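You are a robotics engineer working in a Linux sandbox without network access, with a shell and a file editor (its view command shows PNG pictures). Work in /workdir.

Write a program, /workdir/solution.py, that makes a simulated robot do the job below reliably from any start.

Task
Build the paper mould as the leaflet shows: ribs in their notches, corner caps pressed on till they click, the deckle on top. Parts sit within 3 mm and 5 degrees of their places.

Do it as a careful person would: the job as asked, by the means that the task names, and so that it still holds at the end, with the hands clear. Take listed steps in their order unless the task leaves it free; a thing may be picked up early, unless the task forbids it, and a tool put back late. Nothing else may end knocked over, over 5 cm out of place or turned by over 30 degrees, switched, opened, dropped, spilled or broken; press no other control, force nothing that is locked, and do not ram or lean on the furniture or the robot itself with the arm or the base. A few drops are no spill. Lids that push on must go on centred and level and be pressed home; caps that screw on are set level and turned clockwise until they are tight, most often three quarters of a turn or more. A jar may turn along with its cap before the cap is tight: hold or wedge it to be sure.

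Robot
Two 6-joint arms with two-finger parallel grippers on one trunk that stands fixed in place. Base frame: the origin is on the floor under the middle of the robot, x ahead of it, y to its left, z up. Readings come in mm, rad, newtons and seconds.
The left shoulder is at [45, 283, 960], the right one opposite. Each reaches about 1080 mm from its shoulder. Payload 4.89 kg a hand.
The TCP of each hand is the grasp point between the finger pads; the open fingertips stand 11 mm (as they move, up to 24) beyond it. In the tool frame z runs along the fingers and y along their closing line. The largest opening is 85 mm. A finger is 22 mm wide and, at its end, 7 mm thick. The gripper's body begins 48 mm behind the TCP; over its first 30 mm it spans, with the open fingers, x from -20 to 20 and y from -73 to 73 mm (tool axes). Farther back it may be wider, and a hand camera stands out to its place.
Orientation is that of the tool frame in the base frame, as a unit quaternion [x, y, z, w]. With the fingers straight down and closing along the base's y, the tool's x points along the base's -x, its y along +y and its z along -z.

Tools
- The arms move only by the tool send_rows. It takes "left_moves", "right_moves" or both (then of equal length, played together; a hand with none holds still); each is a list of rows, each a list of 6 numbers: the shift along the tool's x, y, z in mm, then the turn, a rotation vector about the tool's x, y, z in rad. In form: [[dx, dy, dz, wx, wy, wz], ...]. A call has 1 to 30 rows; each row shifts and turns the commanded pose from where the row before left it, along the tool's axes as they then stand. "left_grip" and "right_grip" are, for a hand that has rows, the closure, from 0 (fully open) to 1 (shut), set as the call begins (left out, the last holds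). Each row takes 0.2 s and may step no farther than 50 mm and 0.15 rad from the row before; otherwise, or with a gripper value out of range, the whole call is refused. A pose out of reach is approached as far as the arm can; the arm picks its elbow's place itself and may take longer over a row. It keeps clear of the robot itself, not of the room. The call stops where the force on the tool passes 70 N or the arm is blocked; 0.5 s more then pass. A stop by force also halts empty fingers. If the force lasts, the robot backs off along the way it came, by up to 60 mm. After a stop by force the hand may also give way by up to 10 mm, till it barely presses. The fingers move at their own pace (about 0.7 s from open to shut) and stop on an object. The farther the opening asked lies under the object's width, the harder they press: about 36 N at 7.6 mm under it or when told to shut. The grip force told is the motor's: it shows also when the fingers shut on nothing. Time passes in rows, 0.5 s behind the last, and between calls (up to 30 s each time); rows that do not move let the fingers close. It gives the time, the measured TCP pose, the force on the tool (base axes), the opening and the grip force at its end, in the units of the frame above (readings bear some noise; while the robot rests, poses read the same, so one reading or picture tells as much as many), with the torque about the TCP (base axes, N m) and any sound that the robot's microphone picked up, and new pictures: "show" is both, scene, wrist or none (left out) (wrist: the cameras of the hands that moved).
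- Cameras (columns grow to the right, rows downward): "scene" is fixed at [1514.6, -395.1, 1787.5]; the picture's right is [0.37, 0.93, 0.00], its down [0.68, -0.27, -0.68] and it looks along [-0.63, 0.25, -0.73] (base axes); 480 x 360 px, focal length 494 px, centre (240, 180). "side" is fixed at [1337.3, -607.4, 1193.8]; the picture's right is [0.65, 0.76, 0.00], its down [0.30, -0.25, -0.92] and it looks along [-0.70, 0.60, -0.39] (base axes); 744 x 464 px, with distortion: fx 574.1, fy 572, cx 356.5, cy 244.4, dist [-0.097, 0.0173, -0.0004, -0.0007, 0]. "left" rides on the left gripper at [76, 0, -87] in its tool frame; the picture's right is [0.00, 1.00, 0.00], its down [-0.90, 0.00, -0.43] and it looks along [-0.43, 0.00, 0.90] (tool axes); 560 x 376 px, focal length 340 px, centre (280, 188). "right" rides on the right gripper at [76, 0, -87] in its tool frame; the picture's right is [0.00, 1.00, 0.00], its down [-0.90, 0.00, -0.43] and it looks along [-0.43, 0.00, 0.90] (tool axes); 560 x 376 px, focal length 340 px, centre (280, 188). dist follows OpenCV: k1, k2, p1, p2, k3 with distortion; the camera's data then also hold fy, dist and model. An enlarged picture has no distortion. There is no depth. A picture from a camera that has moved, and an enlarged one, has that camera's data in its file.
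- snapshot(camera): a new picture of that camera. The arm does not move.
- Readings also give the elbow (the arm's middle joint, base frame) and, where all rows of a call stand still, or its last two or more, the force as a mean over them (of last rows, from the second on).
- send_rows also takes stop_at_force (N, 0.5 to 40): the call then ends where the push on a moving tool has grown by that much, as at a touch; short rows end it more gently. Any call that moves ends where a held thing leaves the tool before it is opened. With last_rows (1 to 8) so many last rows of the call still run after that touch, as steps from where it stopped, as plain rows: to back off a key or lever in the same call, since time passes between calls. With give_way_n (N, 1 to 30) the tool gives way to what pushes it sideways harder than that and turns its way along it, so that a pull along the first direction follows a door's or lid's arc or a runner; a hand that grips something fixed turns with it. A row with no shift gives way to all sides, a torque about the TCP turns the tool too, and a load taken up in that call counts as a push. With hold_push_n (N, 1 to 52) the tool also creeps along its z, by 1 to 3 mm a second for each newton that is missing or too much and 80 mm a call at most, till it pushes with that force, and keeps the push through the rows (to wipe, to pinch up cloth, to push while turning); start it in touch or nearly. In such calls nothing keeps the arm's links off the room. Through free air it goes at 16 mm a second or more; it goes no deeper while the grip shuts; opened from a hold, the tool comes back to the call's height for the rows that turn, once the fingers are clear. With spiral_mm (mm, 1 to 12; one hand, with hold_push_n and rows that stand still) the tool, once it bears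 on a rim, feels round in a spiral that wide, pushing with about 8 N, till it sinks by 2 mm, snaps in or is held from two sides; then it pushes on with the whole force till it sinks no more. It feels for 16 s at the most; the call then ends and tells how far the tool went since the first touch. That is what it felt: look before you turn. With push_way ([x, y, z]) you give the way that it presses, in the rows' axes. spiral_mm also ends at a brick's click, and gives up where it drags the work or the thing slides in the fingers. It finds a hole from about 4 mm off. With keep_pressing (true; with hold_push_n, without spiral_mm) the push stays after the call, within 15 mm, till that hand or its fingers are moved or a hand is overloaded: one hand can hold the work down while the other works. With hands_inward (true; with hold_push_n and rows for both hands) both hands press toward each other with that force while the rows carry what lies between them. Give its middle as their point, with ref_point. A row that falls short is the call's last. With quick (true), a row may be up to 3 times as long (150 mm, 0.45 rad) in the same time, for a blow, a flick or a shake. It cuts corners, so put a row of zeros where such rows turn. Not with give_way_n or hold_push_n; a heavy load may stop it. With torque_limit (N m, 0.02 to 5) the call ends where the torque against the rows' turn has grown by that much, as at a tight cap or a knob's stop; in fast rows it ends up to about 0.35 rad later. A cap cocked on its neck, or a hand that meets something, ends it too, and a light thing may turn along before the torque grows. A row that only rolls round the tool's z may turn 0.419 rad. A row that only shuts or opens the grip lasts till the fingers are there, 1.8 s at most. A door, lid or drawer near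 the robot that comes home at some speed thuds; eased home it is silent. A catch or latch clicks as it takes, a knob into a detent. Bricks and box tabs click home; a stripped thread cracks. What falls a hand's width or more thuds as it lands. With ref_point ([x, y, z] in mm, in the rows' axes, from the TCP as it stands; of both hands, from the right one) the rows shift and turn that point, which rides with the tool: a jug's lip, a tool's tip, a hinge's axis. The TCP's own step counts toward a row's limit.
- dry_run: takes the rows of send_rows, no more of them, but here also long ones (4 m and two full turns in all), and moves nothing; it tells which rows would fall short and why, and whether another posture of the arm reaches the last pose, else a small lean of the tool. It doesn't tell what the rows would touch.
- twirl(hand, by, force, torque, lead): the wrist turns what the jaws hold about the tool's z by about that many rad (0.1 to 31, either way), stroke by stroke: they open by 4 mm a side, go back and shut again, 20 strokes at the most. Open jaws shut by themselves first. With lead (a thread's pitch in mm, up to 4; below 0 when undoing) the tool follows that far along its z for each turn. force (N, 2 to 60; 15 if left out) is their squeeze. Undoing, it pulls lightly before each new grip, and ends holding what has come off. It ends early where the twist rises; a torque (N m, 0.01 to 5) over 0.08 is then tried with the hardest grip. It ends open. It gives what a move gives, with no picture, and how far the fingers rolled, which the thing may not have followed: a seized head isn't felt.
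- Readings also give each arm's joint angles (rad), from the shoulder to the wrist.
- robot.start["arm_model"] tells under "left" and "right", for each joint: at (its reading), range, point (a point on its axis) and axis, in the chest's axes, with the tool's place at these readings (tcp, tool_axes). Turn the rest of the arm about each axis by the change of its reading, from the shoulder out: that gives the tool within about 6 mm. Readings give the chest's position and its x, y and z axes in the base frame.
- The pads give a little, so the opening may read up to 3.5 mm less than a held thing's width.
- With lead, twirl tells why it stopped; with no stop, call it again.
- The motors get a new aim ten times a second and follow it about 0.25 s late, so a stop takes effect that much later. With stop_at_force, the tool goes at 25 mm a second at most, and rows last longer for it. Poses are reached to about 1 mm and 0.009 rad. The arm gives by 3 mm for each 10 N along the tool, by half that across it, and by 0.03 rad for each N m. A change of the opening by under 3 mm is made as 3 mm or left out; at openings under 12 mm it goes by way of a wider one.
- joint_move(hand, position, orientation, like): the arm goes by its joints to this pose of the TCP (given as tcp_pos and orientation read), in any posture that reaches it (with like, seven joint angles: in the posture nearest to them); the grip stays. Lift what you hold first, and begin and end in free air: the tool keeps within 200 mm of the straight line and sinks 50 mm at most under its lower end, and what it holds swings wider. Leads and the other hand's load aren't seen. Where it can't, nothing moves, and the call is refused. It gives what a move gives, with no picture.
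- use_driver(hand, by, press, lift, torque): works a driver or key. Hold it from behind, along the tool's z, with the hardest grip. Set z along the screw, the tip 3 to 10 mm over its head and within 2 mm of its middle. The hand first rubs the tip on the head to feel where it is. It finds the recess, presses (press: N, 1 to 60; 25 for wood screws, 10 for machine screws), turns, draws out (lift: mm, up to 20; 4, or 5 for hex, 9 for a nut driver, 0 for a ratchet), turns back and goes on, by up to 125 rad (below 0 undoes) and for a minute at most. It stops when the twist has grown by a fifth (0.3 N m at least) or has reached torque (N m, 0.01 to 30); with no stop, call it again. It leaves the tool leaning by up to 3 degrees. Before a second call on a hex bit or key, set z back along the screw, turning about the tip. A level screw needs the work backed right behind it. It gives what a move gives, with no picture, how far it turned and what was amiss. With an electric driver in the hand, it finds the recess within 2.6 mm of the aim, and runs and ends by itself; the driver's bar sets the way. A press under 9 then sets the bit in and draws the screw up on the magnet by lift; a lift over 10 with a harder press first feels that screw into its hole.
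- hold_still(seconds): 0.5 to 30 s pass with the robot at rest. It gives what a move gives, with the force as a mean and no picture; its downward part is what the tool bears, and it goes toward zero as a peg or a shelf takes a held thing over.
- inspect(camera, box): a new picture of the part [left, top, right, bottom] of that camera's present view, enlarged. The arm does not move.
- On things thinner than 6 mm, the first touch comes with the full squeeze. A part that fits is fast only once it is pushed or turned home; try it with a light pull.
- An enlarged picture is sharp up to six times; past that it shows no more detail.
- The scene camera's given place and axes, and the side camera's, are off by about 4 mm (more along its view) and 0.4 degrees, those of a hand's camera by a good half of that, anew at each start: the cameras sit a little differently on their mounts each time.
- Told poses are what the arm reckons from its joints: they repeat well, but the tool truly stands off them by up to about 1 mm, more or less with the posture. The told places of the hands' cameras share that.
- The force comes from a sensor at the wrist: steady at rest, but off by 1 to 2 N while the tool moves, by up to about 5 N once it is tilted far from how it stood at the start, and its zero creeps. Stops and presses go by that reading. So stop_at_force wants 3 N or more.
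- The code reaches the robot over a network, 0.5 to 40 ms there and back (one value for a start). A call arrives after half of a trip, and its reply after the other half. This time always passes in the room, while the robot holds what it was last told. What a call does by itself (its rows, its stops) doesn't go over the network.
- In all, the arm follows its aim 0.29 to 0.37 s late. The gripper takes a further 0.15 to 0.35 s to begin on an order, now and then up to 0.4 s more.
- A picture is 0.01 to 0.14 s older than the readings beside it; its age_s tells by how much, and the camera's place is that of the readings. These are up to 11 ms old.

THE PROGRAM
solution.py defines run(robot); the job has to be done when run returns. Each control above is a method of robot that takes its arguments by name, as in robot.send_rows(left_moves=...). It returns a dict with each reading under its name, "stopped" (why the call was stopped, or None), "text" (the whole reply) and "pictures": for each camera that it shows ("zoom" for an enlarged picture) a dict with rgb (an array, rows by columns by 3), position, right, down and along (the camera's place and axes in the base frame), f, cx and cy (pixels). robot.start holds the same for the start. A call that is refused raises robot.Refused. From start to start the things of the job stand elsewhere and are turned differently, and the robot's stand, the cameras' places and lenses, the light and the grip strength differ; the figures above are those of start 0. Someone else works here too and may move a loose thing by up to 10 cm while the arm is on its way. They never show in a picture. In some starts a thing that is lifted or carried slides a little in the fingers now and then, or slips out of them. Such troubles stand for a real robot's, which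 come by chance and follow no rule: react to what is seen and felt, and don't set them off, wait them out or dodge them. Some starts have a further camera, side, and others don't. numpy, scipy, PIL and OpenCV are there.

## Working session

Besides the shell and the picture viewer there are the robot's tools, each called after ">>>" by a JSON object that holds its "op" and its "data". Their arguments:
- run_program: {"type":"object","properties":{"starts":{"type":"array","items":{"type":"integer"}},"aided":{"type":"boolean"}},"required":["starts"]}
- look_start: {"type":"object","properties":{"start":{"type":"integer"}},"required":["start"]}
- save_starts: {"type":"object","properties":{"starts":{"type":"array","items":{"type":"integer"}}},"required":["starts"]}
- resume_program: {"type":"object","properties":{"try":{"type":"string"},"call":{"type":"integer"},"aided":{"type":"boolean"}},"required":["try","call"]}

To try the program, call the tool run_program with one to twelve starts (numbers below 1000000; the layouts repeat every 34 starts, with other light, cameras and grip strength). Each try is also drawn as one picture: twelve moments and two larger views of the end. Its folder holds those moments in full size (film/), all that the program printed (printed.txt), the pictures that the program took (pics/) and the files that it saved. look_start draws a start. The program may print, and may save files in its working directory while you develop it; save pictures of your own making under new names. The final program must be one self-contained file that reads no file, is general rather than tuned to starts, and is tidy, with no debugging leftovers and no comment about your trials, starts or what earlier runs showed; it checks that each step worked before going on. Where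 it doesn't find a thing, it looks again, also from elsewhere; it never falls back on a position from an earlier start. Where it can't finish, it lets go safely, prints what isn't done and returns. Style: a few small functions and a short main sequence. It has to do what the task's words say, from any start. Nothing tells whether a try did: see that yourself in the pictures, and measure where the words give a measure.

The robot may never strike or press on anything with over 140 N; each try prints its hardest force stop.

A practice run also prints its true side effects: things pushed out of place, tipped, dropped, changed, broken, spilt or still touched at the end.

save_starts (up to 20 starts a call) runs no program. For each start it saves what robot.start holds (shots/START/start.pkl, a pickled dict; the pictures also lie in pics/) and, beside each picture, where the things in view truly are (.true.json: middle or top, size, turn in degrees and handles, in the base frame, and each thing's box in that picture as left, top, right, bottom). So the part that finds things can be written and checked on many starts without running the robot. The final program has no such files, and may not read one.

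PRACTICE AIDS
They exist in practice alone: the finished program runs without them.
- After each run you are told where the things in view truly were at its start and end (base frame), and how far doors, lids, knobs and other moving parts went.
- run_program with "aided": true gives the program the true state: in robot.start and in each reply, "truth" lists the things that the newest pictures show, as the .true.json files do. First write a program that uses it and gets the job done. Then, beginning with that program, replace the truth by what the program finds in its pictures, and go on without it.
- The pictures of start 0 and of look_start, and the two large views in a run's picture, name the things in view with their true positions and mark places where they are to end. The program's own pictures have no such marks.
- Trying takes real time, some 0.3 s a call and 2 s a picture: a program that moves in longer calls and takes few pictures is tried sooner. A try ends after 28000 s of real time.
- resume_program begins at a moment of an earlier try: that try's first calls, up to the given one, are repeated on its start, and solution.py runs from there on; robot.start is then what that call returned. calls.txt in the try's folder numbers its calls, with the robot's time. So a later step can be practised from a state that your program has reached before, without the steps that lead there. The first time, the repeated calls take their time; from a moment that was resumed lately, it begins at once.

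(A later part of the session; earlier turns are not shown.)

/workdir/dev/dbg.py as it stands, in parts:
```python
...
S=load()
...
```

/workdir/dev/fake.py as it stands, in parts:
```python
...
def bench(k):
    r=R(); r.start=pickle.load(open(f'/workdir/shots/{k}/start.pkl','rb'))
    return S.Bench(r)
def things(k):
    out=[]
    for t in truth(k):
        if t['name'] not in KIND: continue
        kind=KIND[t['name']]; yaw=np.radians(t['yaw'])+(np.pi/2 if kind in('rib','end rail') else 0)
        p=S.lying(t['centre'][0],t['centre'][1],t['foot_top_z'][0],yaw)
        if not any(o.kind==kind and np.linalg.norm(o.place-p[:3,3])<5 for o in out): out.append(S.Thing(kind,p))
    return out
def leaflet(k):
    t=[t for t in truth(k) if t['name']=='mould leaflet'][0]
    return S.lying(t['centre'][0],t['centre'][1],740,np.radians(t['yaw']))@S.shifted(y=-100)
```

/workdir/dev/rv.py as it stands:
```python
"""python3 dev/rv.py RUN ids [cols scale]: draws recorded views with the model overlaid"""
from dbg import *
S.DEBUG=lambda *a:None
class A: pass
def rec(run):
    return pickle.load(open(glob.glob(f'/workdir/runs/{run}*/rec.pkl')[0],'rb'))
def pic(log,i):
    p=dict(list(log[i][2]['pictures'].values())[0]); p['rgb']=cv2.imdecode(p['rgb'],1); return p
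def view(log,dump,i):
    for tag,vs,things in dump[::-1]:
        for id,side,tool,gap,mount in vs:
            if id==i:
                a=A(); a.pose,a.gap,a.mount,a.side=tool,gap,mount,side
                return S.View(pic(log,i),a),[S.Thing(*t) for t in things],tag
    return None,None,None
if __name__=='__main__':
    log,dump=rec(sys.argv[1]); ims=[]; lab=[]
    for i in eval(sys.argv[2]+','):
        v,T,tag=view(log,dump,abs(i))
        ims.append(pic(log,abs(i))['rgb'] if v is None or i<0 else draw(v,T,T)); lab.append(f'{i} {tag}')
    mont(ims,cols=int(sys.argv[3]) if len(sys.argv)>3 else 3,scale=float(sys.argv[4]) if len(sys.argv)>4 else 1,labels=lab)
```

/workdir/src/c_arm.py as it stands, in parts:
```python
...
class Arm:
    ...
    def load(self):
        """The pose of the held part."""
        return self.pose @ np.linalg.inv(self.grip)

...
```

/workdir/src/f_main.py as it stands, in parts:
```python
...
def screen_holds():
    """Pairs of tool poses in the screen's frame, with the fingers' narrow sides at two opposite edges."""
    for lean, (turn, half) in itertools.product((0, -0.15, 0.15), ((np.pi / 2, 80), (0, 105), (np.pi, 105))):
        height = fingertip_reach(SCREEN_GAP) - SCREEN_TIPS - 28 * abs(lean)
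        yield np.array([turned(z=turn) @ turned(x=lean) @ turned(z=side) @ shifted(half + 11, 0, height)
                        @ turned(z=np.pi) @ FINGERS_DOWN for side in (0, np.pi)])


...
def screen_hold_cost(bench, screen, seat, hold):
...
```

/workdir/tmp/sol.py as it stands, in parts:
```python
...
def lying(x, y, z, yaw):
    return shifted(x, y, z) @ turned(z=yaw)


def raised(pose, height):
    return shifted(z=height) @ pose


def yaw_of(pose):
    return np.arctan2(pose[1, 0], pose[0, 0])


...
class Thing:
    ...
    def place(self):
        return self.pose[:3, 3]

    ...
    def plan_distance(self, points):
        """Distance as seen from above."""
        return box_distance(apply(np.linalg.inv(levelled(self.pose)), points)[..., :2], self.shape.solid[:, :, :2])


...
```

```bash
cd /workdir && grep -v -E "trials|settle|single" runs/019_start100/log.txt | cut -c1-170 | sed -n '1,60p'
```

```text
#20 workplace 0.77 650.00 20.00 0.00 (0.51 770.00 234.00 0.09)
#45 calibration 0.71 P[650.4  20.2 739.1][-0. -0. -0.] ([-0.97 -0.59 -3.13|-0 -5 5.1] [0.70 -1.27 -2.46|-3 1 0.2])
#52 catch up [1.66 -1.89 -0.07|2 1 -4.2]
#58 catch up [-1.36 -1.32 -0.22|1 -4 -2.1]
#66 catch up [0.75 -0.14 1.66|-8 -1 -2.5]
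#77 catch up [-1.00 1.10 4.90|12 -2 2.0]
#79 catch up [2.67 1.58 0.15|2 10 2.2]
#82 catch up [-1.65 -0.73 -1.47|-3 -8 -1.1]
#96 catch up [-1.00 2.35 0.17|-2 3 -3.2]
#101 catch up [1.50 -1.50 1.00|0 -6 -2.0]
#110 loose (<screen [451.9  87.6 756. ] -5.8> <deckle [937.9  69.  740.1] 6.1> <side rail [ 714.5 -152.   740.1] -179.0> <side rail [633.4 -81.  741.3] -178.1> <end rail 
#110 STEP labelled side rail
#113 label (0.05 0.05) v113
#116 label (0.18 0.12) v116
#116 aside <end rail [687.6   5.9 741.4] 24.9> P[718.4 164.2 739.1][0.  0.  2.4] right P[-0.  0. 31.][180.   0. 180.]
#118 refit <end rail [687.4   5.6 741.8] 24.8> 1.00 v118
#122 gripped <end rail [687.4   5.6 741.8] 24.8> 22.10 [0.66 1.00 -0.91|-4 -1 -2.5]
#125 held <end rail [717.6 165.3 755.1] 2.2> (0.99 0.99) [0.16 -0.17 0.29|-0 1 -4.2] (v125)
#126 lowered 0.85 stopped in row 13 (right hand): the force on the tool changed by as much as was asked; the commanded pose now lies on the row's line, as far along as th
#130 refit <end rail [717.2 165.2 739.8] 2.2> 1.00 v130
#130 fit in <side rail [633.2 -80.6 741.9] -178.1> right P[ 0. -0. 31.][180.   0.  -0.]
#132 refit <side rail [633.4 -80.9 741.8] -178.1> 0.82 v132
#136 gripped <side rail [633.4 -80.9 741.8] -178.1> 22.10 [-0.41 -0.44 -0.03|-0 6 -2.9]
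#139 held <side rail [649.7 -48.4 797. ] -0.5> (0.99 0.99) [0.02 0.15 0.50|-0 -2 -2.5] (v139)
#142 held <side rail [650.3 -48.7 750.1] -0.2> (0.98 0.98) [0.11 0.03 0.14|0 -1 -0.2] (v141 v142)
#142 align 0 [-0.01 -0.12 -0.00|0 0 2.7] 0.76
#143 lowered 1.07 stopped in row 9 (right hand): the force on the tool changed by as much as was asked; the commanded pose now lies on the row's line, as far along as the
#150 placed <side rail [650.2 -48.6 742.3] -0.3> 0.95 0.80 [-0.15 0.23 1.18|-1 -0 -5.2] (v148 v149 v150)
#150 STEP plain side rail
#150 fit in <side rail [ 714.4 -152.1  740.1] -179.0> right P[ 0. -0. 31.][180.   0.  -0.]
#152 refit <side rail [ 714.6 -152.3  740.1] -179.0> 0.99 v152
#156 gripped <side rail [ 714.6 -152.3  740.1] -179.0> 22.10 [0.56 0.28 0.20|2 6 -4.6]
#159 held <side rail [651.4  88.5 797.9] 179.5> (1.00 1.00) [-0.13 0.20 0.09|-0 -1 -3.0] (v159)
#159 frame 0.95 [-0.20 -0.20 -0.13|0 0 3.2] (v159)
#162 held <side rail [649.8  88.6 749.6] 179.9> (1.00 1.00) [0.04 -0.00 0.05|-1 -1 0.1] (v161 v162)
#162 frame 0.78 [-0.03 -0.12 -0.01|0 -0 -1.1] (v161 v162)
#162 align 0 [-0.78 -0.49 -0.00|0 0 -2.2] 1.94
#166 held <side rail [650.2  89.1 749.5] 179.8> (1.00 1.00) [0.01 -0.01 0.01|-1 -1 0.2] (v165 v166)
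#166 frame 0.79 [-0.07 0.03 -0.03|0 0 -0.2] (v165 v166)
#166 align 2 [-0.32 -0.11 -0.00|0 0 0.6] 0.80
#167 lowered 3.16 stopped in row 7 (right hand): the force on the tool changed by as much as was asked; the commanded pose now lies on the row's line, as far along as the
#171 held <side rail [650.4  89.2 750.2] -179.9> (1.00 1.00) [0.19 -0.00 -0.02|-1 -19 0.7] (v170 v171)
#171 frame 0.83 [-0.06 -0.09 -0.03|-0 0 -0.4] (v170 v171)
#171 align 0 [-0.09 0.12 -0.00|0 0 -5.7] 1.36
#176 held <side rail [650.7  89.3 750.2] 180.0> (1.00 1.00) [0.01 -0.02 -0.01|-1 -1 0.1] (v175 v176)
#176 frame 0.79 [0.19 -0.11 -0.04|-0 0 0.0] (v175 v176)
#176 align 3 [0.08 0.35 -0.00|0 0 -3.9] 1.45
#179 held <side rail [650.9  88.7 750.4] 179.9> (1.00 1.00) [0.00 -0.01 0.00|-1 -0 -0.0] (v178 v179)
#179 frame 0.81 [0.02 -0.05 -0.08|-0 0 1.2] (v178 v179)
#179 align 4 [0.31 -0.16 -0.00|0 0 -0.5] 0.77
#180 lowered 3.20 stopped in row 7 (right hand): the force on the tool changed by as much as was asked; the commanded pose now lies on the row's line, as far along as the
#184 held <side rail [650.3  89.1 749.8] 179.9> (1.00 1.00) [0.24 -0.01 -0.02|-1 -28 0.0] (v183 v184)
#184 frame 0.87 [0.02 0.47 -0.06|0 -0 -0.7] (v183 v184)
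#184 align 0 [-0.35 -0.23 -0.00|0 0 -1.1] 0.88
#185 lowered 3.14 stopped in row 7 (right hand): the force on the tool changed by as much as was asked; the commanded pose now lies on the row's line, as far along as the
#189 held <side rail [650.2  89.5 750.5] 179.7> (1.00 1.00) [0.01 0.00 -0.00|-0 -1 0.1] (v188 v189)
#189 frame 0.83 [-0.31 -0.22 -0.11|-0 0 0.4] (v188 v189)
#189 align 0 [-0.17 0.29 -0.00|0 0 1.9] 0.94
#190 lowered 3.58 stopped in row 7 (right hand): the force on the tool changed by as much as was asked; the commanded pose now lies on the row's line, as far along as the
#194 held <side rail [650.2  89.3 750.3] 180.0> (1.00 1.00) [0.22 -0.02 0.01|0 -25 -0.2] (v193 v194)
```

```bash
cd /workdir && python3 dev/rv.py 019_start100 '148,159,161,170' 2 1.2 && grep -n "wire rest" -o shots/32/pics/*.true.json | head -2; python3 - <<'EOF'
import json,glob
for k in range(34):
    T={}
    for f in glob.glob(f'/workdir/shots/{k}/pics/*.true.json'):
        d=json.load(open(f)); 
        for t in (d if isinstance(d,list) else d.get('things',d)): 
            if 'screen' in t['name'] or 'rest' in t['name'] or 'mat' in t['name']: T[t['name']]=t
    if k==32: print(T)
EOF
```

```text
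shots/32/pics/000_left.true.json:1:wire rest
shots/32/pics/000_right.true.json:1:wire rest
{'wire screen': {'name': 'wire screen', 'centre': [451.0, 87.0, 757.0], 'size': [210.0, 160.0, 2.0], 'yaw': -6.0, 'tilt': 0, 'foot_top_z': [756.0, 758.0], 'box': [0, 0, 190, 47]}, 'wire rest': {'name': 'wire rest', 'centre': [451.0, 87.0, 748.0], 'size': [102.0, 110.0, 16.0], 'yaw': -6.0, 'tilt': 0, 'foot_top_z': [740.0, 756.0]}}
```

View /workdir/tmp/a.png

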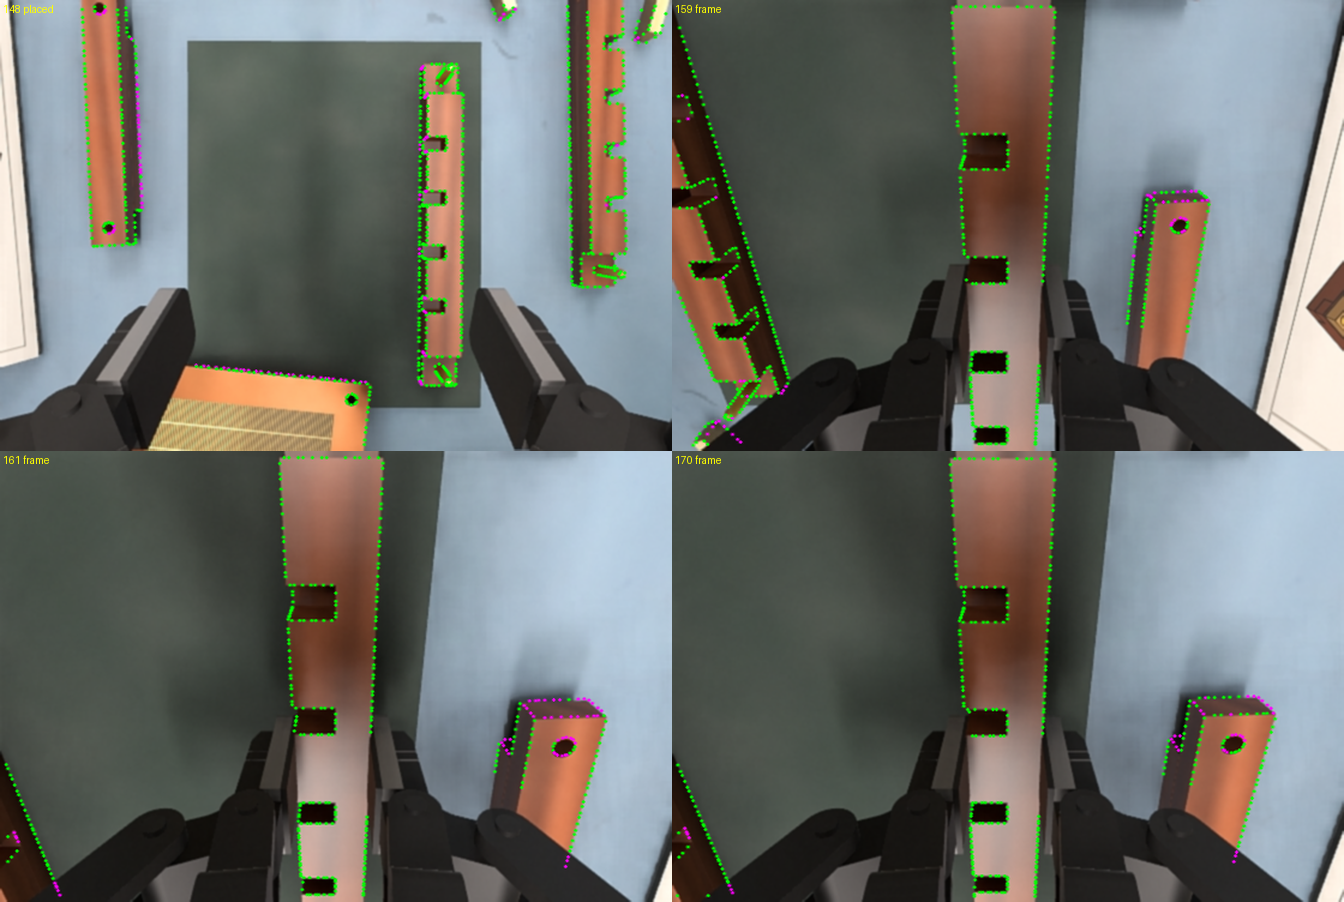

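```bash
cd /workdir && cat dev/fake.py dev/lay.py dev/t8.py; cd dev; python3 - <<'EOF'
from fake import *
for k in range(34):
    b=bench(k); s=[p for p in b.loose if p.kind=='screen'][0]; site=Thing('screen',b.mat.pose)
    near=[(p.kind,round(float(s.plan_distance(p.outline).min()))) for p in b.loose if p is not s and s.plan_distance(p.outline).min()<35]
    print(k,b.mat.place[:2].round(),s.place[:2].round(),round(np.degrees(yaw_of(s.pose))),'gap',round(float(site.plan_distance(s.outline).min())),near)
EOF
```

```text
"""a bench without robot, from the truth of a layout"""
from dbg import *
from lay import truth
S.DEBUG=lambda *a:None
KIND={'labelled side rail':'side rail','plain side rail':'side rail','end rail':'end rail','mould rib':'rib','wire screen':'screen','deckle frame':'deckle','corner cap':'cap'}
class R: pass
def bench(k):
    r=R(); r.start=pickle.load(open(f'/workdir/shots/{k}/start.pkl','rb'))
    return S.Bench(r)
def things(k):
    out=[]
    for t in truth(k):
        if t['name'] not in KIND: continue
        kind=KIND[t['name']]; yaw=np.radians(t['yaw'])+(np.pi/2 if kind in('rib','end rail') else 0)
        p=S.lying(t['centre'][0],t['centre'][1],t['foot_top_z'][0],yaw)
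        if not any(o.kind==kind and np.linalg.norm(o.place-p[:3,3])<5 for o in out): out.append(S.Thing(kind,p))
    return out
def leaflet(k):
    t=[t for t in truth(k) if t['name']=='mould leaflet'][0]
    return S.lying(t['centre'][0],t['centre'][1],740,np.radians(t['yaw']))@S.shifted(y=-100)
import json,glob,numpy as np
def truth(k):
    T={}
    for f in glob.glob(f'/workdir/shots/{k%34}/pics/*.true.json'):
        for t in json.load(open(f))['things']: T[(t['name'],*np.round(t['centre']))]=t
    return list(T.values())
if __name__=='__main__':
    for k in range(34):
        T=truth(k); l=[t for t in T if t['name']=='labelled side rail'][0]
        print(k,l['centre'],l['yaw'],len(T), end=' | ' if k%3<2 else '\n')
from fake import *
import sys
for k in range(34):
    b=bench(k); b.leaflet=leaflet(k); T=things(k); s=[t for t in T if t.kind=='screen'][0]
    rest=S.apply(b.leaflet,[0,0,0])
    cand=[(x,y) for x in (600,650,700,750) for y in (-80,-30,20,70,120,170)]
    x,y=min(cand,key=lambda c:np.hypot((c[0]-s.place[0]-278),3*(c[1]-s.place[1]+62)))
    seat=S.lying(x,y,764,0)
    print(k,x,y,np.array([S.screen_hold_cost(b,s,seat,h) for h in S.screen_holds()]))
P,c=S.grips('rib',False); Q=S.squared(P)
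print(abs(Q[:,2,1]).max(), abs(S.apply(Q,[[0,0,24]])[:,0,1]).max(), S.apply(Q,[[0,0,24]])[:,0,2].max())Traceback (most recent call last):
  File "<stdin>", line 3, in <module>
IndexError: list index out of range
```

```bash
cd /workdir/dev && cat >> fake.py <<'EOF'
def mat(k):
    st=pickle.load(open(f'/workdir/shots/{k%34}/start.pkl','rb')); best=None
    g=np.array([(x,y,742.) for x in range(-120,121,8) for y in range(-96,97,8)])
    for x in range(500,901,50):
        for y in range(-180,221,50):
            sc=0
            for cam in ('scene','left','right'):
                p=st['pictures'][cam]; d=g+(x,y,0)-p['position']; z=d@p['along']
                u=(p['cx']+p['f']*(d@p['right'])/z).astype(int); v=(p['cy']+p['f']*(d@p['down'])/z).astype(int)
                rgb=np.asarray(p['rgb'],float); ok=(u>=0)&(v>=0)&(u<rgb.shape[1])&(v<rgb.shape[0])
                c=rgb[v[ok],u[ok]]
                sc+=(((c[:,1]>=c[:,0])&(c[:,1]>c[:,2]-4)&(c[:,1]<110)&(c[:,1]>22)).sum()-((c[:,2]>c[:,0]+18)&(c[:,2]>90)).sum())*(3 if cam=='scene' else 1)
            if best is None or sc>best[0]: best=(sc,x,y)
    return S.lying(best[1],best[2],740,0)
def full(k):
    b=bench(k); b.leaflet=leaflet(k); b.loose=things(k); b.mat=S.Thing('mat',mat(k)); return b
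EOF
python3 - <<'EOF'
from fake import *
for k in range(34):
    b=full(k); s=[p for p in b.loose if p.kind=='screen'][0]; site=S.Thing('screen',b.mat.pose)
    near=[(p.kind,round(float(s.plan_distance(p.outline).min()))) for p in b.loose if p is not s and s.plan_distance(p.outline).min()<35]
    print(k,b.mat.place[:2].round(),s.place[:2].round(),round(np.degrees(S.yaw_of(s.pose))),'gap',round(float(site.plan_distance(s.outline).min())),near, np.array([S.screen_hold_cost(b,s,S.raised(b.mat.pose,24),h) for h in S.screen_holds()]).round(1))
EOF
```

```text
0 [650.  20.] [350.  85.] -5 gap 88 [('end rail', 18)] [1.9 0.6 0.6 inf inf 1.1 inf 1.1 1.1]
1 [600.  20.] [368. 120.] -4 gap 23 [] [inf 0.6 0.6 inf inf 1.1 inf 1.1 1.1]
2 [650.  20.] [380. 123.] -8 gap 62 [('end rail', 31)] [inf 0.6 0.6 inf inf 1.1 inf 1.1 1.1]
3 [700. -30.] [412.  32.] -3 gap 77 [('end rail', 18), ('end rail', 27)] [inf 0.6 0.6 inf inf 1.1 inf 1.1 1.1]
4 [700. -30.] [420.  56.] 3 gap 66 [] [inf 1.8 0.6 inf inf 1.1 inf 1.1 1.1]
5 [750.  70.] [522. 135.] -5 gap 16 [('end rail', 26)] [0.  inf inf 0.6 inf inf 0.6 1.1 inf]
6 [600.  20.] [371.  86.] 4 gap 14 [('side rail', 25)] [inf 2.3 0.6 inf inf 1.1 inf 1.1 1.1]
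7 [650.  70.] [398. 158.] -5 gap 42 [] [inf 0.6 0.6 inf inf 1.1 inf 1.1 1.1]
8 [600. -30.] [324.  21.] 1 gap 65 [('end rail', 31), ('end rail', 25)] [inf 0.6 0.6 inf inf 1.1 inf 1.1 1.1]
9 [600.  20.] [315. 113.] -3 gap 75 [('end rail', 34)] [inf 1.6 0.6 inf inf 1.1 inf 1.1 1.1]
10 [700. -30.] [443.  44.] 2 gap 44 [('end rail', 23)] [inf inf 0.6 inf inf 1.1 inf 1.1 2.3]
11 [650.  70.] [411. 151.] 1 gap 28 [('side rail', 32), ('rib', -7)] [inf 0.8 0.6 inf inf 1.1 inf 1.1 1.1]
12 [650.  20.] [384.  82.] -5 gap 54 [('end rail', 27)] [inf 0.6 0.6 inf 2.6 1.1 inf 1.1 inf]
13 [600. -30.] [335.  16.] 1 gap 54 [('end rail', 25)] [1.3 0.6 0.6 2.3 2.5 1.1 2.3 1.1 1.1]
14 [650.  70.] [425. 145.] 0 gap 15 [] [inf 0.7 0.6 inf inf 1.1 inf 1.1 2.2]
15 [600. -80.] [351.   4.] -4 gap 39 [] [1.9 0.6 0.6 1.8 inf 1.1 inf 1.1 1.1]
16 [650. 120.] [377. 213.] -10 gap 63 [('end rail', 24), ('end rail', 33), ('cap', 27)] [1.3 inf inf 1.1 inf 1.1 inf inf inf]
17 [600. -30.] [350.  67.] 7 gap 31 [] [inf 1.7 0.6 inf inf 1.1 inf 1.1 1.1]
18 [600.  20.] [322.  92.] -1 gap 68 [] [inf inf 0.6 inf inf 1.1 inf 1.1 1.1]
19 [600.  20.] [312.  82.] 8 gap 68 [('end rail', 33)] [0.  0.6 0.6 0.6 1.7 1.1 0.6 1.1 1.1]
20 [700.  70.] [432. 149.] 4 gap 53 [('end rail', 27)] [0.  0.6 0.6 0.6 1.1 1.1 0.6 1.1 inf]
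21 [600. -30.] [319.  69.] 19 gap 51 [] [0.  2.4 0.6 0.6 inf 1.1 0.6 1.1 1.1]
22 [650.  70.] [438. 137.] -4 gap 1 [('end rail', 26)] [inf 0.6 0.6 2.  inf 1.1 inf 1.1 1.1]
23 [700.  70.] [397. 121.] 0 gap 93 [('end rail', 25), ('end rail', 22)] [0.  0.6 0.6 1.  1.1 1.1 1.4 1.1 inf]
24 [650. -80.] [392. -28.] 2 gap 45 [] [inf 1.1 0.6 inf inf 1.1 inf 1.1 inf]
25 [650.  20.] [395.  83.] 6 gap 37 [('end rail', 33)] [inf 1.3 0.6 inf inf 1.1 inf 1.1 1.1]
26 [600. -30.] [362.  56.] -1 gap 28 [] [0.  0.6 0.6 1.2 inf 1.1 1.7 1.1 1.1]
27 [650.  70.] [354. 108.] 2 gap 83 [('side rail', 21), ('end rail', 22)] [inf 0.6 0.6 inf inf 1.1 inf 1.1 1.1]
28 [600. -30.] [359.  29.] -1 gap 31 [('end rail', 34)] [inf 0.6 0.6 inf inf 1.1 inf 1.1 1.1]
29 [600. -80.] [337.   1.] 3 gap 49 [] [0.4 0.7 0.6 1.9 inf 1.1 1.8 1.1 1.1]
30 [650.  20.] [388.  94.] 5 gap 46 [('cap', 29)] [1.4 1.8 0.6 inf inf 1.1 2.1 1.1 1.1]
31 [700. -30.] [473.  42.] -6 gap 16 [] [inf 0.6 0.6 inf inf 1.1 inf 1.1 1.1]
32 [650.  20.] [451.  87.] -6 gap -11 [] [0.8 0.6 0.6 inf inf 1.1 1.3 1.1 1.1]
33 [650.  20.] [438.  82.] 3 gap -2 [('end rail', 29)] [inf 2.1 1.6 inf inf 1.1 inf 1.1 inf]
```

```bash
cd /workdir && grep -v -E "trials|settle|catch up|^#[0-9]* (held|frame) " runs/019_start103/log.txt | sed -e 's/stopped in row.*as along as//; s/stopped in row \([0-9]*\).*one \(.*\)/stop\1 \2/' | cut -c1-200 | sed -n '12,70p'
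```

```text
#70 fit in <side rail [611.  -93.  740.7] -3.6> right P[-0.  0. 31.][180.   0. 180.]
#72 refit <side rail [610.7 -92.8 740.8] -3.4> 0.98 v72
#76 gripped <side rail [610.7 -92.8 740.8] -3.4> 22.00 [-0.03 -0.37 0.36|-6 0 1.3]
#82 align 0 [-0.23 0.18 -0.00|0 0 1.1] 0.59
#83 lowered 1.04 stopped in row 8 (right hand): the force on the tool changed by as much as was asked; the commanded pose now lies on the row's line, as far along as the tool got [ 0.  -0.9  0. ] [0.2
#90 placed <side rail [600.1 -49.3 741.5] -0.0> 0.94 0.36 [0.32 -0.11 0.73|-1 -0 -0.5] (v88 v89 v90)
#90 STEP plain side rail
#90 fit in <side rail [ 611.4 -145.1  739.3] 179.4> right P[ 0. -0. 31.][180.   0.  -0.]
#92 refit <side rail [ 611.2 -145.   739.4] 179.4> 0.99 v92
#96 gripped <side rail [ 611.2 -145.   739.4] 179.4> 22.00 [0.22 -0.05 0.34|4 -0 -5.2]
#103 align 0 [0.06 0.30 -0.00|0 0 -6.9] 1.94
#107 align 2 [-0.11 -0.25 -0.00|0 0 0.6] 0.62
#108 lowered 0.29 stopped in row 9 (right hand): the force on the tool changed by as much as was asked; the commanded pose now lies on the row's line, as far along as the tool got [ 0.2 -0.6 -0.2] [0.
#115   single <side rail [600.3 -49.3 742. ] 0.0> [-0.01 0.01 0.00|-0 -0 0.0]
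#115 placed <side rail [601.   87.7 742. ] -180.0> 0.92 1.24 [-0.73 0.99 0.00|-0 0 -0.1] (v113 v114 v115)
#115 STEP end rail 1
#115 fit in <end rail [ 448.  -113.3  739.7] 80.3> right P[-0.  0. 31.][180.   0. 180.]
#117 refit <end rail [ 448.2 -113.6  739.6] 80.3> 0.99 v117
#121 gripped <end rail [ 448.2 -113.6  739.6] 80.3> 22.00 [-0.20 0.18 0.89|1 -2 -0.2]
#127 align 0 [-0.19 0.13 -0.00|0 0 -1.3] 0.39
#128 lowered -0.15 stopped in row 22 (right hand): the force on the tool changed by as much as was asked; the commanded pose now lies on the row's line, as far along as the tool got [ 0.5 -0.7 -0.1] [
#135   single <side rail [600.2 -49.4 741.8] -0.0> [0.06 -0.03 -0.00|-0 0 0.2]
#135   single <side rail [600.9  87.6 742. ] 179.8> [0.09 -0.05 -0.00|-0 0 -1.8]
#135 placed <end rail [506.4  19.3 742.1] 89.8> 0.98 0.28 [-0.01 0.19 -0.00|0 0 1.1] (v133 v134 v135)
#135 STEP end rail 2
#135 fit in <end rail [ 349.3 -101.5  740. ] 83.2> right P[-0.  0. 31.][180.   0. 180.]
#137 refit <end rail [ 349.  -101.9  739.7] 83.1> 0.99 v137
#141 gripped <end rail [ 349.  -101.9  739.7] 83.1> 22.00 [0.08 0.23 0.67|-5 -7 6.0]
#143 STOPPED stopped in row 8 (right hand): the held thing left the tool; the commanded pose is now the measured one
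#143 TROUBLE the right arm did not get to [695.  19. 827.]: stopped in row 8 (right hand): the held thing left the tool; the commanded pose is now the measured one
#143 STEP end rail 2
#144 put back P[496.2 -50.8 820.9][179.8   0.6 -94.1] 0.00 v144
#155 loose (<screen [368.3 119.8 756.1] -4.0> <deckle [860.2  77.2 740. ] -0.0> <rib [ 754.6 -113.6  740.2] -89.3> <rib [845.3 -93.  739.9] -89.2> <rib [588.3 163.5 738.2] 15.4> <rib [ 917.2 -133.   7
#155 fit in <end rail [391.3 -65.9 739.4] 71.0> right P[-0.  0. 31.][180.   0. 180.]
#157 refit <end rail [391.5 -66.3 739.6] 71.0> 0.70 v157
#161 gripped <end rail [391.5 -66.3 739.6] 71.0> 22.00 [-0.02 -0.51 0.06|0 3 -1.1]
#167 align 0 [-0.77 0.68 -0.00|0 0 3.0] 1.53
#170 align 1 [3.31 0.54 -0.00|0 0 0.1] 6.62
#173 align 2 [-1.20 -0.26 -0.00|0 0 -2.4] 2.41
#176 align 3 [-0.89 -0.39 -0.00|0 0 0.9] 1.78
#179 align 4 [-0.82 0.56 -0.00|0 0 -1.8] 1.64
#183 align 6 [-0.59 -0.43 -0.00|0 0 -2.3] 1.18
#184 lowered 33.67 stopped in row 5 (right hand): the force on the tool changed by as much as was asked; the commanded pose now lies on the row's line, as far along as the tool got [0.3 0.  0.8] [0.70
#188 align 0 [-0.36 0.07 -0.00|0 0 -2.5] 0.72
#189 lowered 33.41 stopped in row 5 (right hand): the force on the tool changed by as much as was asked; the commanded pose now lies on the row's line, as far along as the tool got [ 0.1 -0.6  0.1] [0
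#193 align 0 [3.93 -1.10 -0.00|0 0 4.2] 7.85
#197 align 2 [-2.30 0.02 -0.00|0 0 1.7] 4.60
#201 align 4 [3.13 -0.14 -0.00|0 0 0.4] 6.27
#204 align 5 [0.00 -0.46 -0.00|0 0 1.4] 0.94
#205 lowered 33.41 stopped in row 5 (right hand): the force on the tool changed by as much as was asked; the commanded pose now lies on the row's line, as far along as the tool got [ 0.4 -0.5  0.7] [0
#209 align 0 [-2.09 0.12 -0.00|0 0 2.5] 4.18
#212 align 1 [3.32 -0.59 -0.00|0 0 -2.9] 6.64
#215 align 2 [-0.28 -0.03 -0.00|0 0 5.4] 0.71
#216 lowered 33.12 stopped in row 5 (right hand): the force on the tool changed by as much as was asked; the commanded pose now lies on the row's line, as far along as the tool got [0.4 0.  0.3] [0.38
#220 align 0 [-1.88 -0.52 -0.00|0 0 2.8] 3.77
#223 align 1 [2.89 0.43 -0.00|0 0 0.6] 5.78
#226 align 2 [-0.03 -0.07 -0.00|0 0 -1.6] 0.31
#227 lowered 32.94 stopped in row 5 (right hand): the force on the tool changed by as much as was asked; the commanded pose now lies on the row's line, as far along as the tool got [ 0.  -0.4  0.6] [0
#231 align 0 [0.55 -0.48 -0.00|0 0 0.9] 1.11
```

```bash
cd /workdir && grep -E "placed|TROUBLE|holes|threaded|carry" runs/019_start102/log.txt | cut -c1-170 | tail -24; grep -E "loose|trials cap|trials \(?cap" runs/019_start104/log.txt | cut -c1-200 | tail -12;  grep -E "touch|pressed|SOUND|pin|lowered" runs/019_start105/log.txt | sed -e 's/stopped in row.*(\([0-9]\)/ \1/' | cut -c1-110 | tail -40
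```

```text
#164 placed <end rail [558.6  18.8 744.3] -90.2> 1.00 0.91 [0.08 -0.64 -0.00|-0 -0 3138.3] (v162 v163 v164)
#188 placed <end rail [745.5  19.  745.2] -89.6> 0.91 0.97 [0.20 0.55 -0.00|-0 -0 -3136.4] (v186 v187 v188)
#212 placed <rib [601.3  17.5 752.4] 89.8> 0.91 1.60 [-1.46 -0.41 -0.00|0 0 -4.1] (v210 v211 v212)
#236 placed <rib [635.2  19.2 752.9] 90.2> 0.81 0.62 [0.48 -0.36 -0.00|0 0 0.5] (v234 v235 v236)
#281 placed <rib [668.8  19.2 752.7] 90.3> 0.73 0.85 [0.80 -0.18 -0.00|-0 0 1.5] (v279 v280 v281)
#319 placed <rib [702.1  19.1 752. ] -90.0> 0.88 0.79 [0.77 -0.03 0.00|0 -0 -3140.2] (v317 v318 v319)
#332 carry 209.68 [13.2 -0.4 -0.2] [-13.2   1.8   1.8]
#333 carry 210.05 [13.9 -1.2 -1.1] [-12.2   1.2  -1.3]
#334 carry 209.87 [14.9 -3.6 -0.6] [-13.7   3.4  -1.3]
#335 carry 209.62 [16.  -2.5 -0.8] [-14.3   2.4  -0.8]
#336 carry 209.83 [14.3 -3.  -0.6] [-13.5   2.9  -1.1]
#337 carry 209.73 [15.6 -2.8 -0.9] [-14.3   2.9  -0.8]
#343 holes [ 3.38 -2.03  1.47 -2.02  1.53 -0.76  0.13 -0.79]
#344 carry 209.93 [14.1 -2.1  0. ] [-13.    2.   -0.7]
#350 holes [ 0.84  3.27  0.21  3.27 -0.28  1.99 -2.57  1.93]
#351 carry 209.93 [13.9 -3.1 -0.4] [-13.2   3.4  -0.9]
#357 holes [ 0.41  0.34  0.91  0.34 -1.42  0.23 -1.79  0.22]
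#358 threaded 11.00 7.55 None ([13.6 -2.6 -0.4] [-13.6   2.2   1. ])
#369 placed <screen [653.2  18.3 766.5] -0.5> 0.34 1.02 [-0.15 -0.02 -0.00|0 0 -7.1] (v367 v368 v369)
#369 TROUBLE the screen is not in its place
#447 TROUBLE no loose screen is in sight
#512 TROUBLE no loose screen is in sight
#585 TROUBLE no loose screen is in sight
#654 TROUBLE no loose screen is in sight
#645 loose (<deckle [928.6 100.3 739.9] 14.7>) (cap)
#645 TROUBLE no loose cap is in sight
#669 trials cap 0.66/0.28 0.66/0.22 0.66/0.40
#694 trials cap 0.67/0.20 0.66/0.38 0.66/0.33
#715 trials cap 0.68/0.34 0.66/0.24 0.66/0.48
#715 loose (<deckle [928.6 100.3 739.9] 14.7>) (cap)
#715 TROUBLE no loose cap is in sight
#740 trials cap 0.66/0.25 0.66/0.38 0.65/0.40
#764 trials cap 0.66/0.28 0.66/0.39 0.66/0.27
#785 trials cap 0.67/0.27 0.67/0.23 0.66/0.32
#785 loose (<deckle [928.6 100.3 739.9] 14.7>) (cap)
#785 TROUBLE no loose cap is in sight
#64 lowered 0.16 stopped in row 13 (right hand): the force on the tool changed by as much as was asked; the co
#78 lowered 0.17 stopped in row 13 (right hand): the force on the tool changed by as much as was asked; the co
#106 lowered -0.45 stopped in row 9 (right hand): the force on the tool changed by as much as was asked; the c
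#126 lowered -0.55 stopped in row 22 (right hand): the force on the tool changed by as much as was asked; the 
#146 lowered -0.22 stopped in row 22 (right hand): the force on the tool changed by as much as was asked; the 
#171 lowered -0.03 stopped in row 15 (right hand): the force on the tool changed by as much as was asked; the 
#198 lowered 1.64 stopped in row 14 (right hand): the force on the tool changed by as much as was asked; the c
#221 lowered 0.23 stopped in row 15 (right hand): the force on the tool changed by as much as was asked; the c
#238 lowered 0.75 stopped in row 12 (right hand): the force on the tool changed by as much as was asked; the c
#262 lowered 0.18 stopped in row 16 (right hand): the force on the tool changed by as much as was asked; the c
#331 pin 0.93 [0.26 0.14 0.00|-0 -0 0.0]
#335 pin 0.93 [0.27 0.18 0.00|-0 -0 0.0]
#336 lowered 3.17 stopped in row 18 (right hand): the force on the tool changed by as much as was asked; the c
#342 touch [0.29 0.03 -3.08|-1 4 -2.2] [-0.2  0.1  1.2]
#343 SOUND heard: snap
#343 pressed 25 [-0.35 0.35 -1.58|-1 2 -2.2] [-5.1 -2.1 25.1] snap
#362 pin 0.91 [0.11 0.08 -0.00|-0 -0 -0.0]
#366 pin 0.97 [0.17 0.07 0.00|-0 -0 0.0]
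#367 lowered 2.10 stopped in row 19 (right hand): the force on the tool changed by as much as was asked; the c
#373 touch [-0.37 -0.20 -1.96|-1 -4 -0.3] [-0.6 -0.1  1.5]
#374 SOUND heard: snap
#374 pressed 25 [-0.85 -0.36 -0.46|-1 -11 1.6] [-3.2 -2.4 23.2] snap
#393 pin 0.69 [0.28 0.01 0.00|-0 0 -0.0]
#394 lowered 0.43 None [-1.  -0.4  7.8] [0.34 0.08 0.43|2 -11 -2.0]
#400 touch [-0.05 0.16 -0.50|-2 4 2.0] [0.1 0.3 1.4]
#401 SOUND heard: snap
#401 pressed 25 [-0.65 0.16 1.00|-4 -6 0.0] [-3.9 -0.9 24.5] snap
#422 pin 0.79 [0.02 0.08 0.00|0 -0 0.0]
#423 lowered 0.57 stopped in row 18 (right hand): the force on the tool changed by as much as was asked; the c
#429 touch [0.40 0.34 -0.81|7 4 -0.3] [-0.1 -0.1  1.7]
#430 pressed 25 [-0.33 0.61 -0.01|7 -4 -2.2] [-2.8 -0.9 24.6] None
#431 SOUND heard: snap
#431 pressed 40 [-0.83 0.67 1.09|9 -12 -2.2] [-6.  -2.5 40.3] snap
#451 lowered 3.14 stopped in row 19 (right hand): the force on the tool changed by as much as was asked; the c
#459 lowered -2.67 None [-0.3  1.4  2.2] [-0.09 -0.30 -2.67|-6 6 2.7]
```

```bash
cd /workdir && python3 dev/rv.py 019_start102 '367,368' 2 1.3 && cp tmp/a.png tmp/b.png; grep -E "trials cap|loose|workplace|calib" runs/019_start104/log.txt | cut -c1-150 | head -12; grep -E "^#36[0-9] frame" runs/019_start102/log.txt; cat dev/rv.py
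```

```text
#20 workplace 0.78 652.00 20.00 0.00 (0.51 592.00 244.00 0.00)
#45 calibration 0.88 P[650.7  19.7 739.1][-0. -0. -0.] ([-4.12 2.85 3.63|3 -0 -3.6] [-0.62 -1.99 6.61|1 -1 -1.0])
#45 trials cap 0.84/0.88 0.81/0.75 0.80/0.97 0.53/0.25 0.53/0.00 0.48/0.42
#63 trials cap 0.51/0.43 0.47/0.41 0.46/0.47
#88 trials cap 0.51/0.43 0.48/0.40 0.47/0.41
#107 trials cap 0.51/0.30 0.47/0.30 0.47/0.24
#107 loose (<screen [380.8 122.7 756.1] -8.4> <deckle [928.6 100.3 739.9] 14.7> <side rail [ 721.3 -182.3  739.9] 169.2> <side rail [701.5 -80.1 741.6
#488 TROUBLE no loose cap is in sight
#504 trials cap 0.69/0.00 0.69/0.13 0.59/0.13
#526 trials cap 0.67/0.45 0.66/0.28 0.66/0.32
#549 trials cap 0.67/0.34 0.66/0.38 0.66/0.41
#571 trials cap 0.67/0.37 0.66/0.32 0.66/0.32
#369 frame 0.69 [2.60 -1.23 0.11|1 -0 -26.3] (v367 v368 v369)
"""python3 dev/rv.py RUN ids [cols scale]: draws recorded views with the model overlaid"""
from dbg import *
S.DEBUG=lambda *a:None
class A: pass
def rec(run):
    return pickle.load(open(glob.glob(f'/workdir/runs/{run}*/rec.pkl')[0],'rb'))
def pic(log,i):
    p=dict(list(log[i][2]['pictures'].values())[0]); p['rgb']=cv2.imdecode(p['rgb'],1); return p
def view(log,dump,i):
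    for tag,vs,things in dump[::-1]:
        for id,side,tool,gap,mount in vs:
            if id==i:
                a=A(); a.pose,a.gap,a.mount,a.side=tool,gap,mount,side
                return S.View(pic(log,i),a),[S.Thing(*t) for t in things],tag
    return None,None,None
if __name__=='__main__':
    log,dump=rec(sys.argv[1]); ims=[]; lab=[]
    for i in eval(sys.argv[2]+','):
        v,T,tag=view(log,dump,abs(i))
        ims.append(pic(log,abs(i))['rgb'] if v is None or i<0 else draw(v,T,T)); lab.append(f'{i} {tag}')
    mont(ims,cols=int(sys.argv[3]) if len(sys.argv)>3 else 3,scale=float(sys.argv[4]) if len(sys.argv)>4 else 1,labels=lab)
```

View /workdir/tmp/b.png

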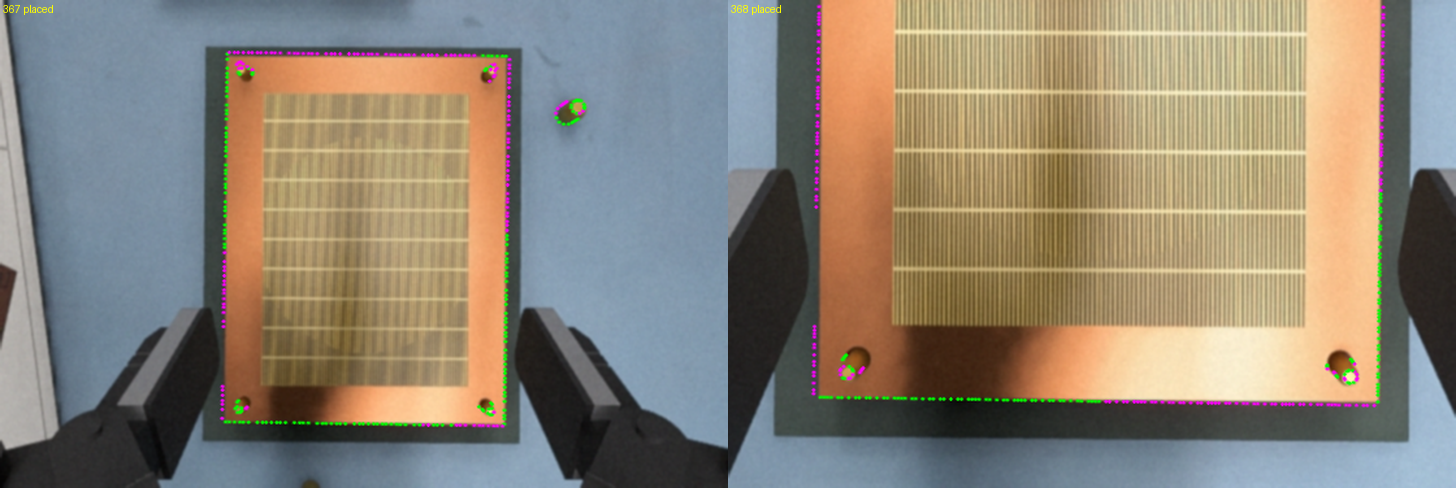

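```bash
cd /workdir && cat > dev/zs.py <<'EOF'
from rv import *
for run in sys.argv[1:]:
    log,dump=rec(run); print(run, [l for l in open(glob.glob(f'/workdir/runs/{run}*/log.txt')[0]) if 'calibration' in l][0][:120])
    out=[]
    for tag,vs,things in dump:
        if tag=='frame':
            rails=[p for k,p in things if k=='side rail']
            out.append(f"{vs[0][1][0]}{'O' if len(vs)==3 and vs[0][2][2,3]>880 else ''}{rails[-1][2,3]-742:.1f}")
    print(' '.join(out[:70]))
EOF
cd dev; python3 zs.py 019_start102 019_start104 019_start105; python3 - <<'EOF'
from rv import *
log,dump=rec('019_start104')
for i,(n,kw,r) in enumerate(log[:107]):
    if n=='snapshot':
        p=pic(log,i); d=np.array([298,-133,748.])-p['position']; z=d@p['along']; u=p['cx']+p['f']*(d@p['right'])/z; v=p['cy']+p['f']*(d@p['down'])/z
        if 0<u<560 and 0<v<376: print(i,kw['camera'],round(u),round(v),round(z),end=' | ')
EOF
```

```text
019_start102 #45 calibration 0.88 P[650.2  20.  739. ][ 0.  -0.   0.1] ([-1.74 0.33 -4.99|-5 3 1.8] [-0.06 -1.54 1.64|6 4 1.2])

r-0.1 r-0.2 r-0.2 rO0.6 r0.5 r0.9 rO2.2 r0.9 r0.8 r0.8 rO3.3 r2.5 r1.8 r2.0 rO2.5 r1.8 r1.3 r1.4 rO3.1 r1.5 r1.0 r1.0 r0.9 r1.2 r1.0 r0.8 r1.0 rO2.8 r1.1 r0.9 r1.0 rO2.4 l2.8 r3.1 l3.2 r2.8 l2.9 r2.6 lO2.7 lO2.8
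019_start104 #45 calibration 0.88 P[650.7  19.7 739.1][-0. -0. -0.] ([-4.12 2.85 3.63|3 -0 -3.6] [-0.62 -1.99 6.61|1 -1 -1.0])

r0.2 r0.1 rO0.5 r0.3 r0.4 rO1.1 r0.5 r0.4 rO1.5 r0.8 r0.9 r0.7 r0.8 rO1.2 r1.1 r0.7 r0.6 rO1.0 r1.0 r0.7 r0.5 rO1.3 r0.6 r0.4 rO1.2 l0.8 r0.7 l0.5 r0.6 l0.4 r0.6 l0.6 r0.7 l0.5 r0.5 lO0.6 l0.7 l0.4 lO0.6 l0.6 l0.6 l0.6 l0.7 lO0.8 l0.8 l0.9 lO0.8
019_start105 #47 calibration 0.97 P[700.4 -30.2 738.6][ 0.  0. -0.] ([0.79 0.43 0.27|-3 -1 6.0] [-0.88 -1.63 3.94|0 -3 0.8])

r0.6 r0.6 r0.7 r0.7 rO0.2 r0.5 r0.4 rO-0.0 r-0.3 r-0.1 rO-0.2 r0.2 r0.3 r0.4 rO0.1 r0.3 r-0.1 r-0.2 r-0.2 rO0.3 r-0.0 r-0.2 r-0.2 rO0.2 r-0.3 r-0.7 r-0.7 rO0.1 l-0.1 r-0.1 l-0.1 r0.2 l-0.1 r-0.1 rO-0.4 r-0.4 r-0.6 r-0.9 rO0.9 r0.6 r0.1 r-0.3 rO1.1 r0.8 r0.7 rO0.7 r0.6 r0.5 rO0.6 r0.2 r-0.2 r-0.3 r-0.4 rO-0.1
5 left 54 162 453 | 14 right 302 165 452 | 26 right 558 292 400 | 47 left 57 224 395 | 57 right 278 105 397 | 66 left 50 165 293 | 80 right 333 159 298 | 101 right 195 68 298 | 
```

```bash
cd /workdir && python3 dev/rv.py 019_start104 '-14,-57,-80,-66' 2 1.2
```

```text
(no output)
```

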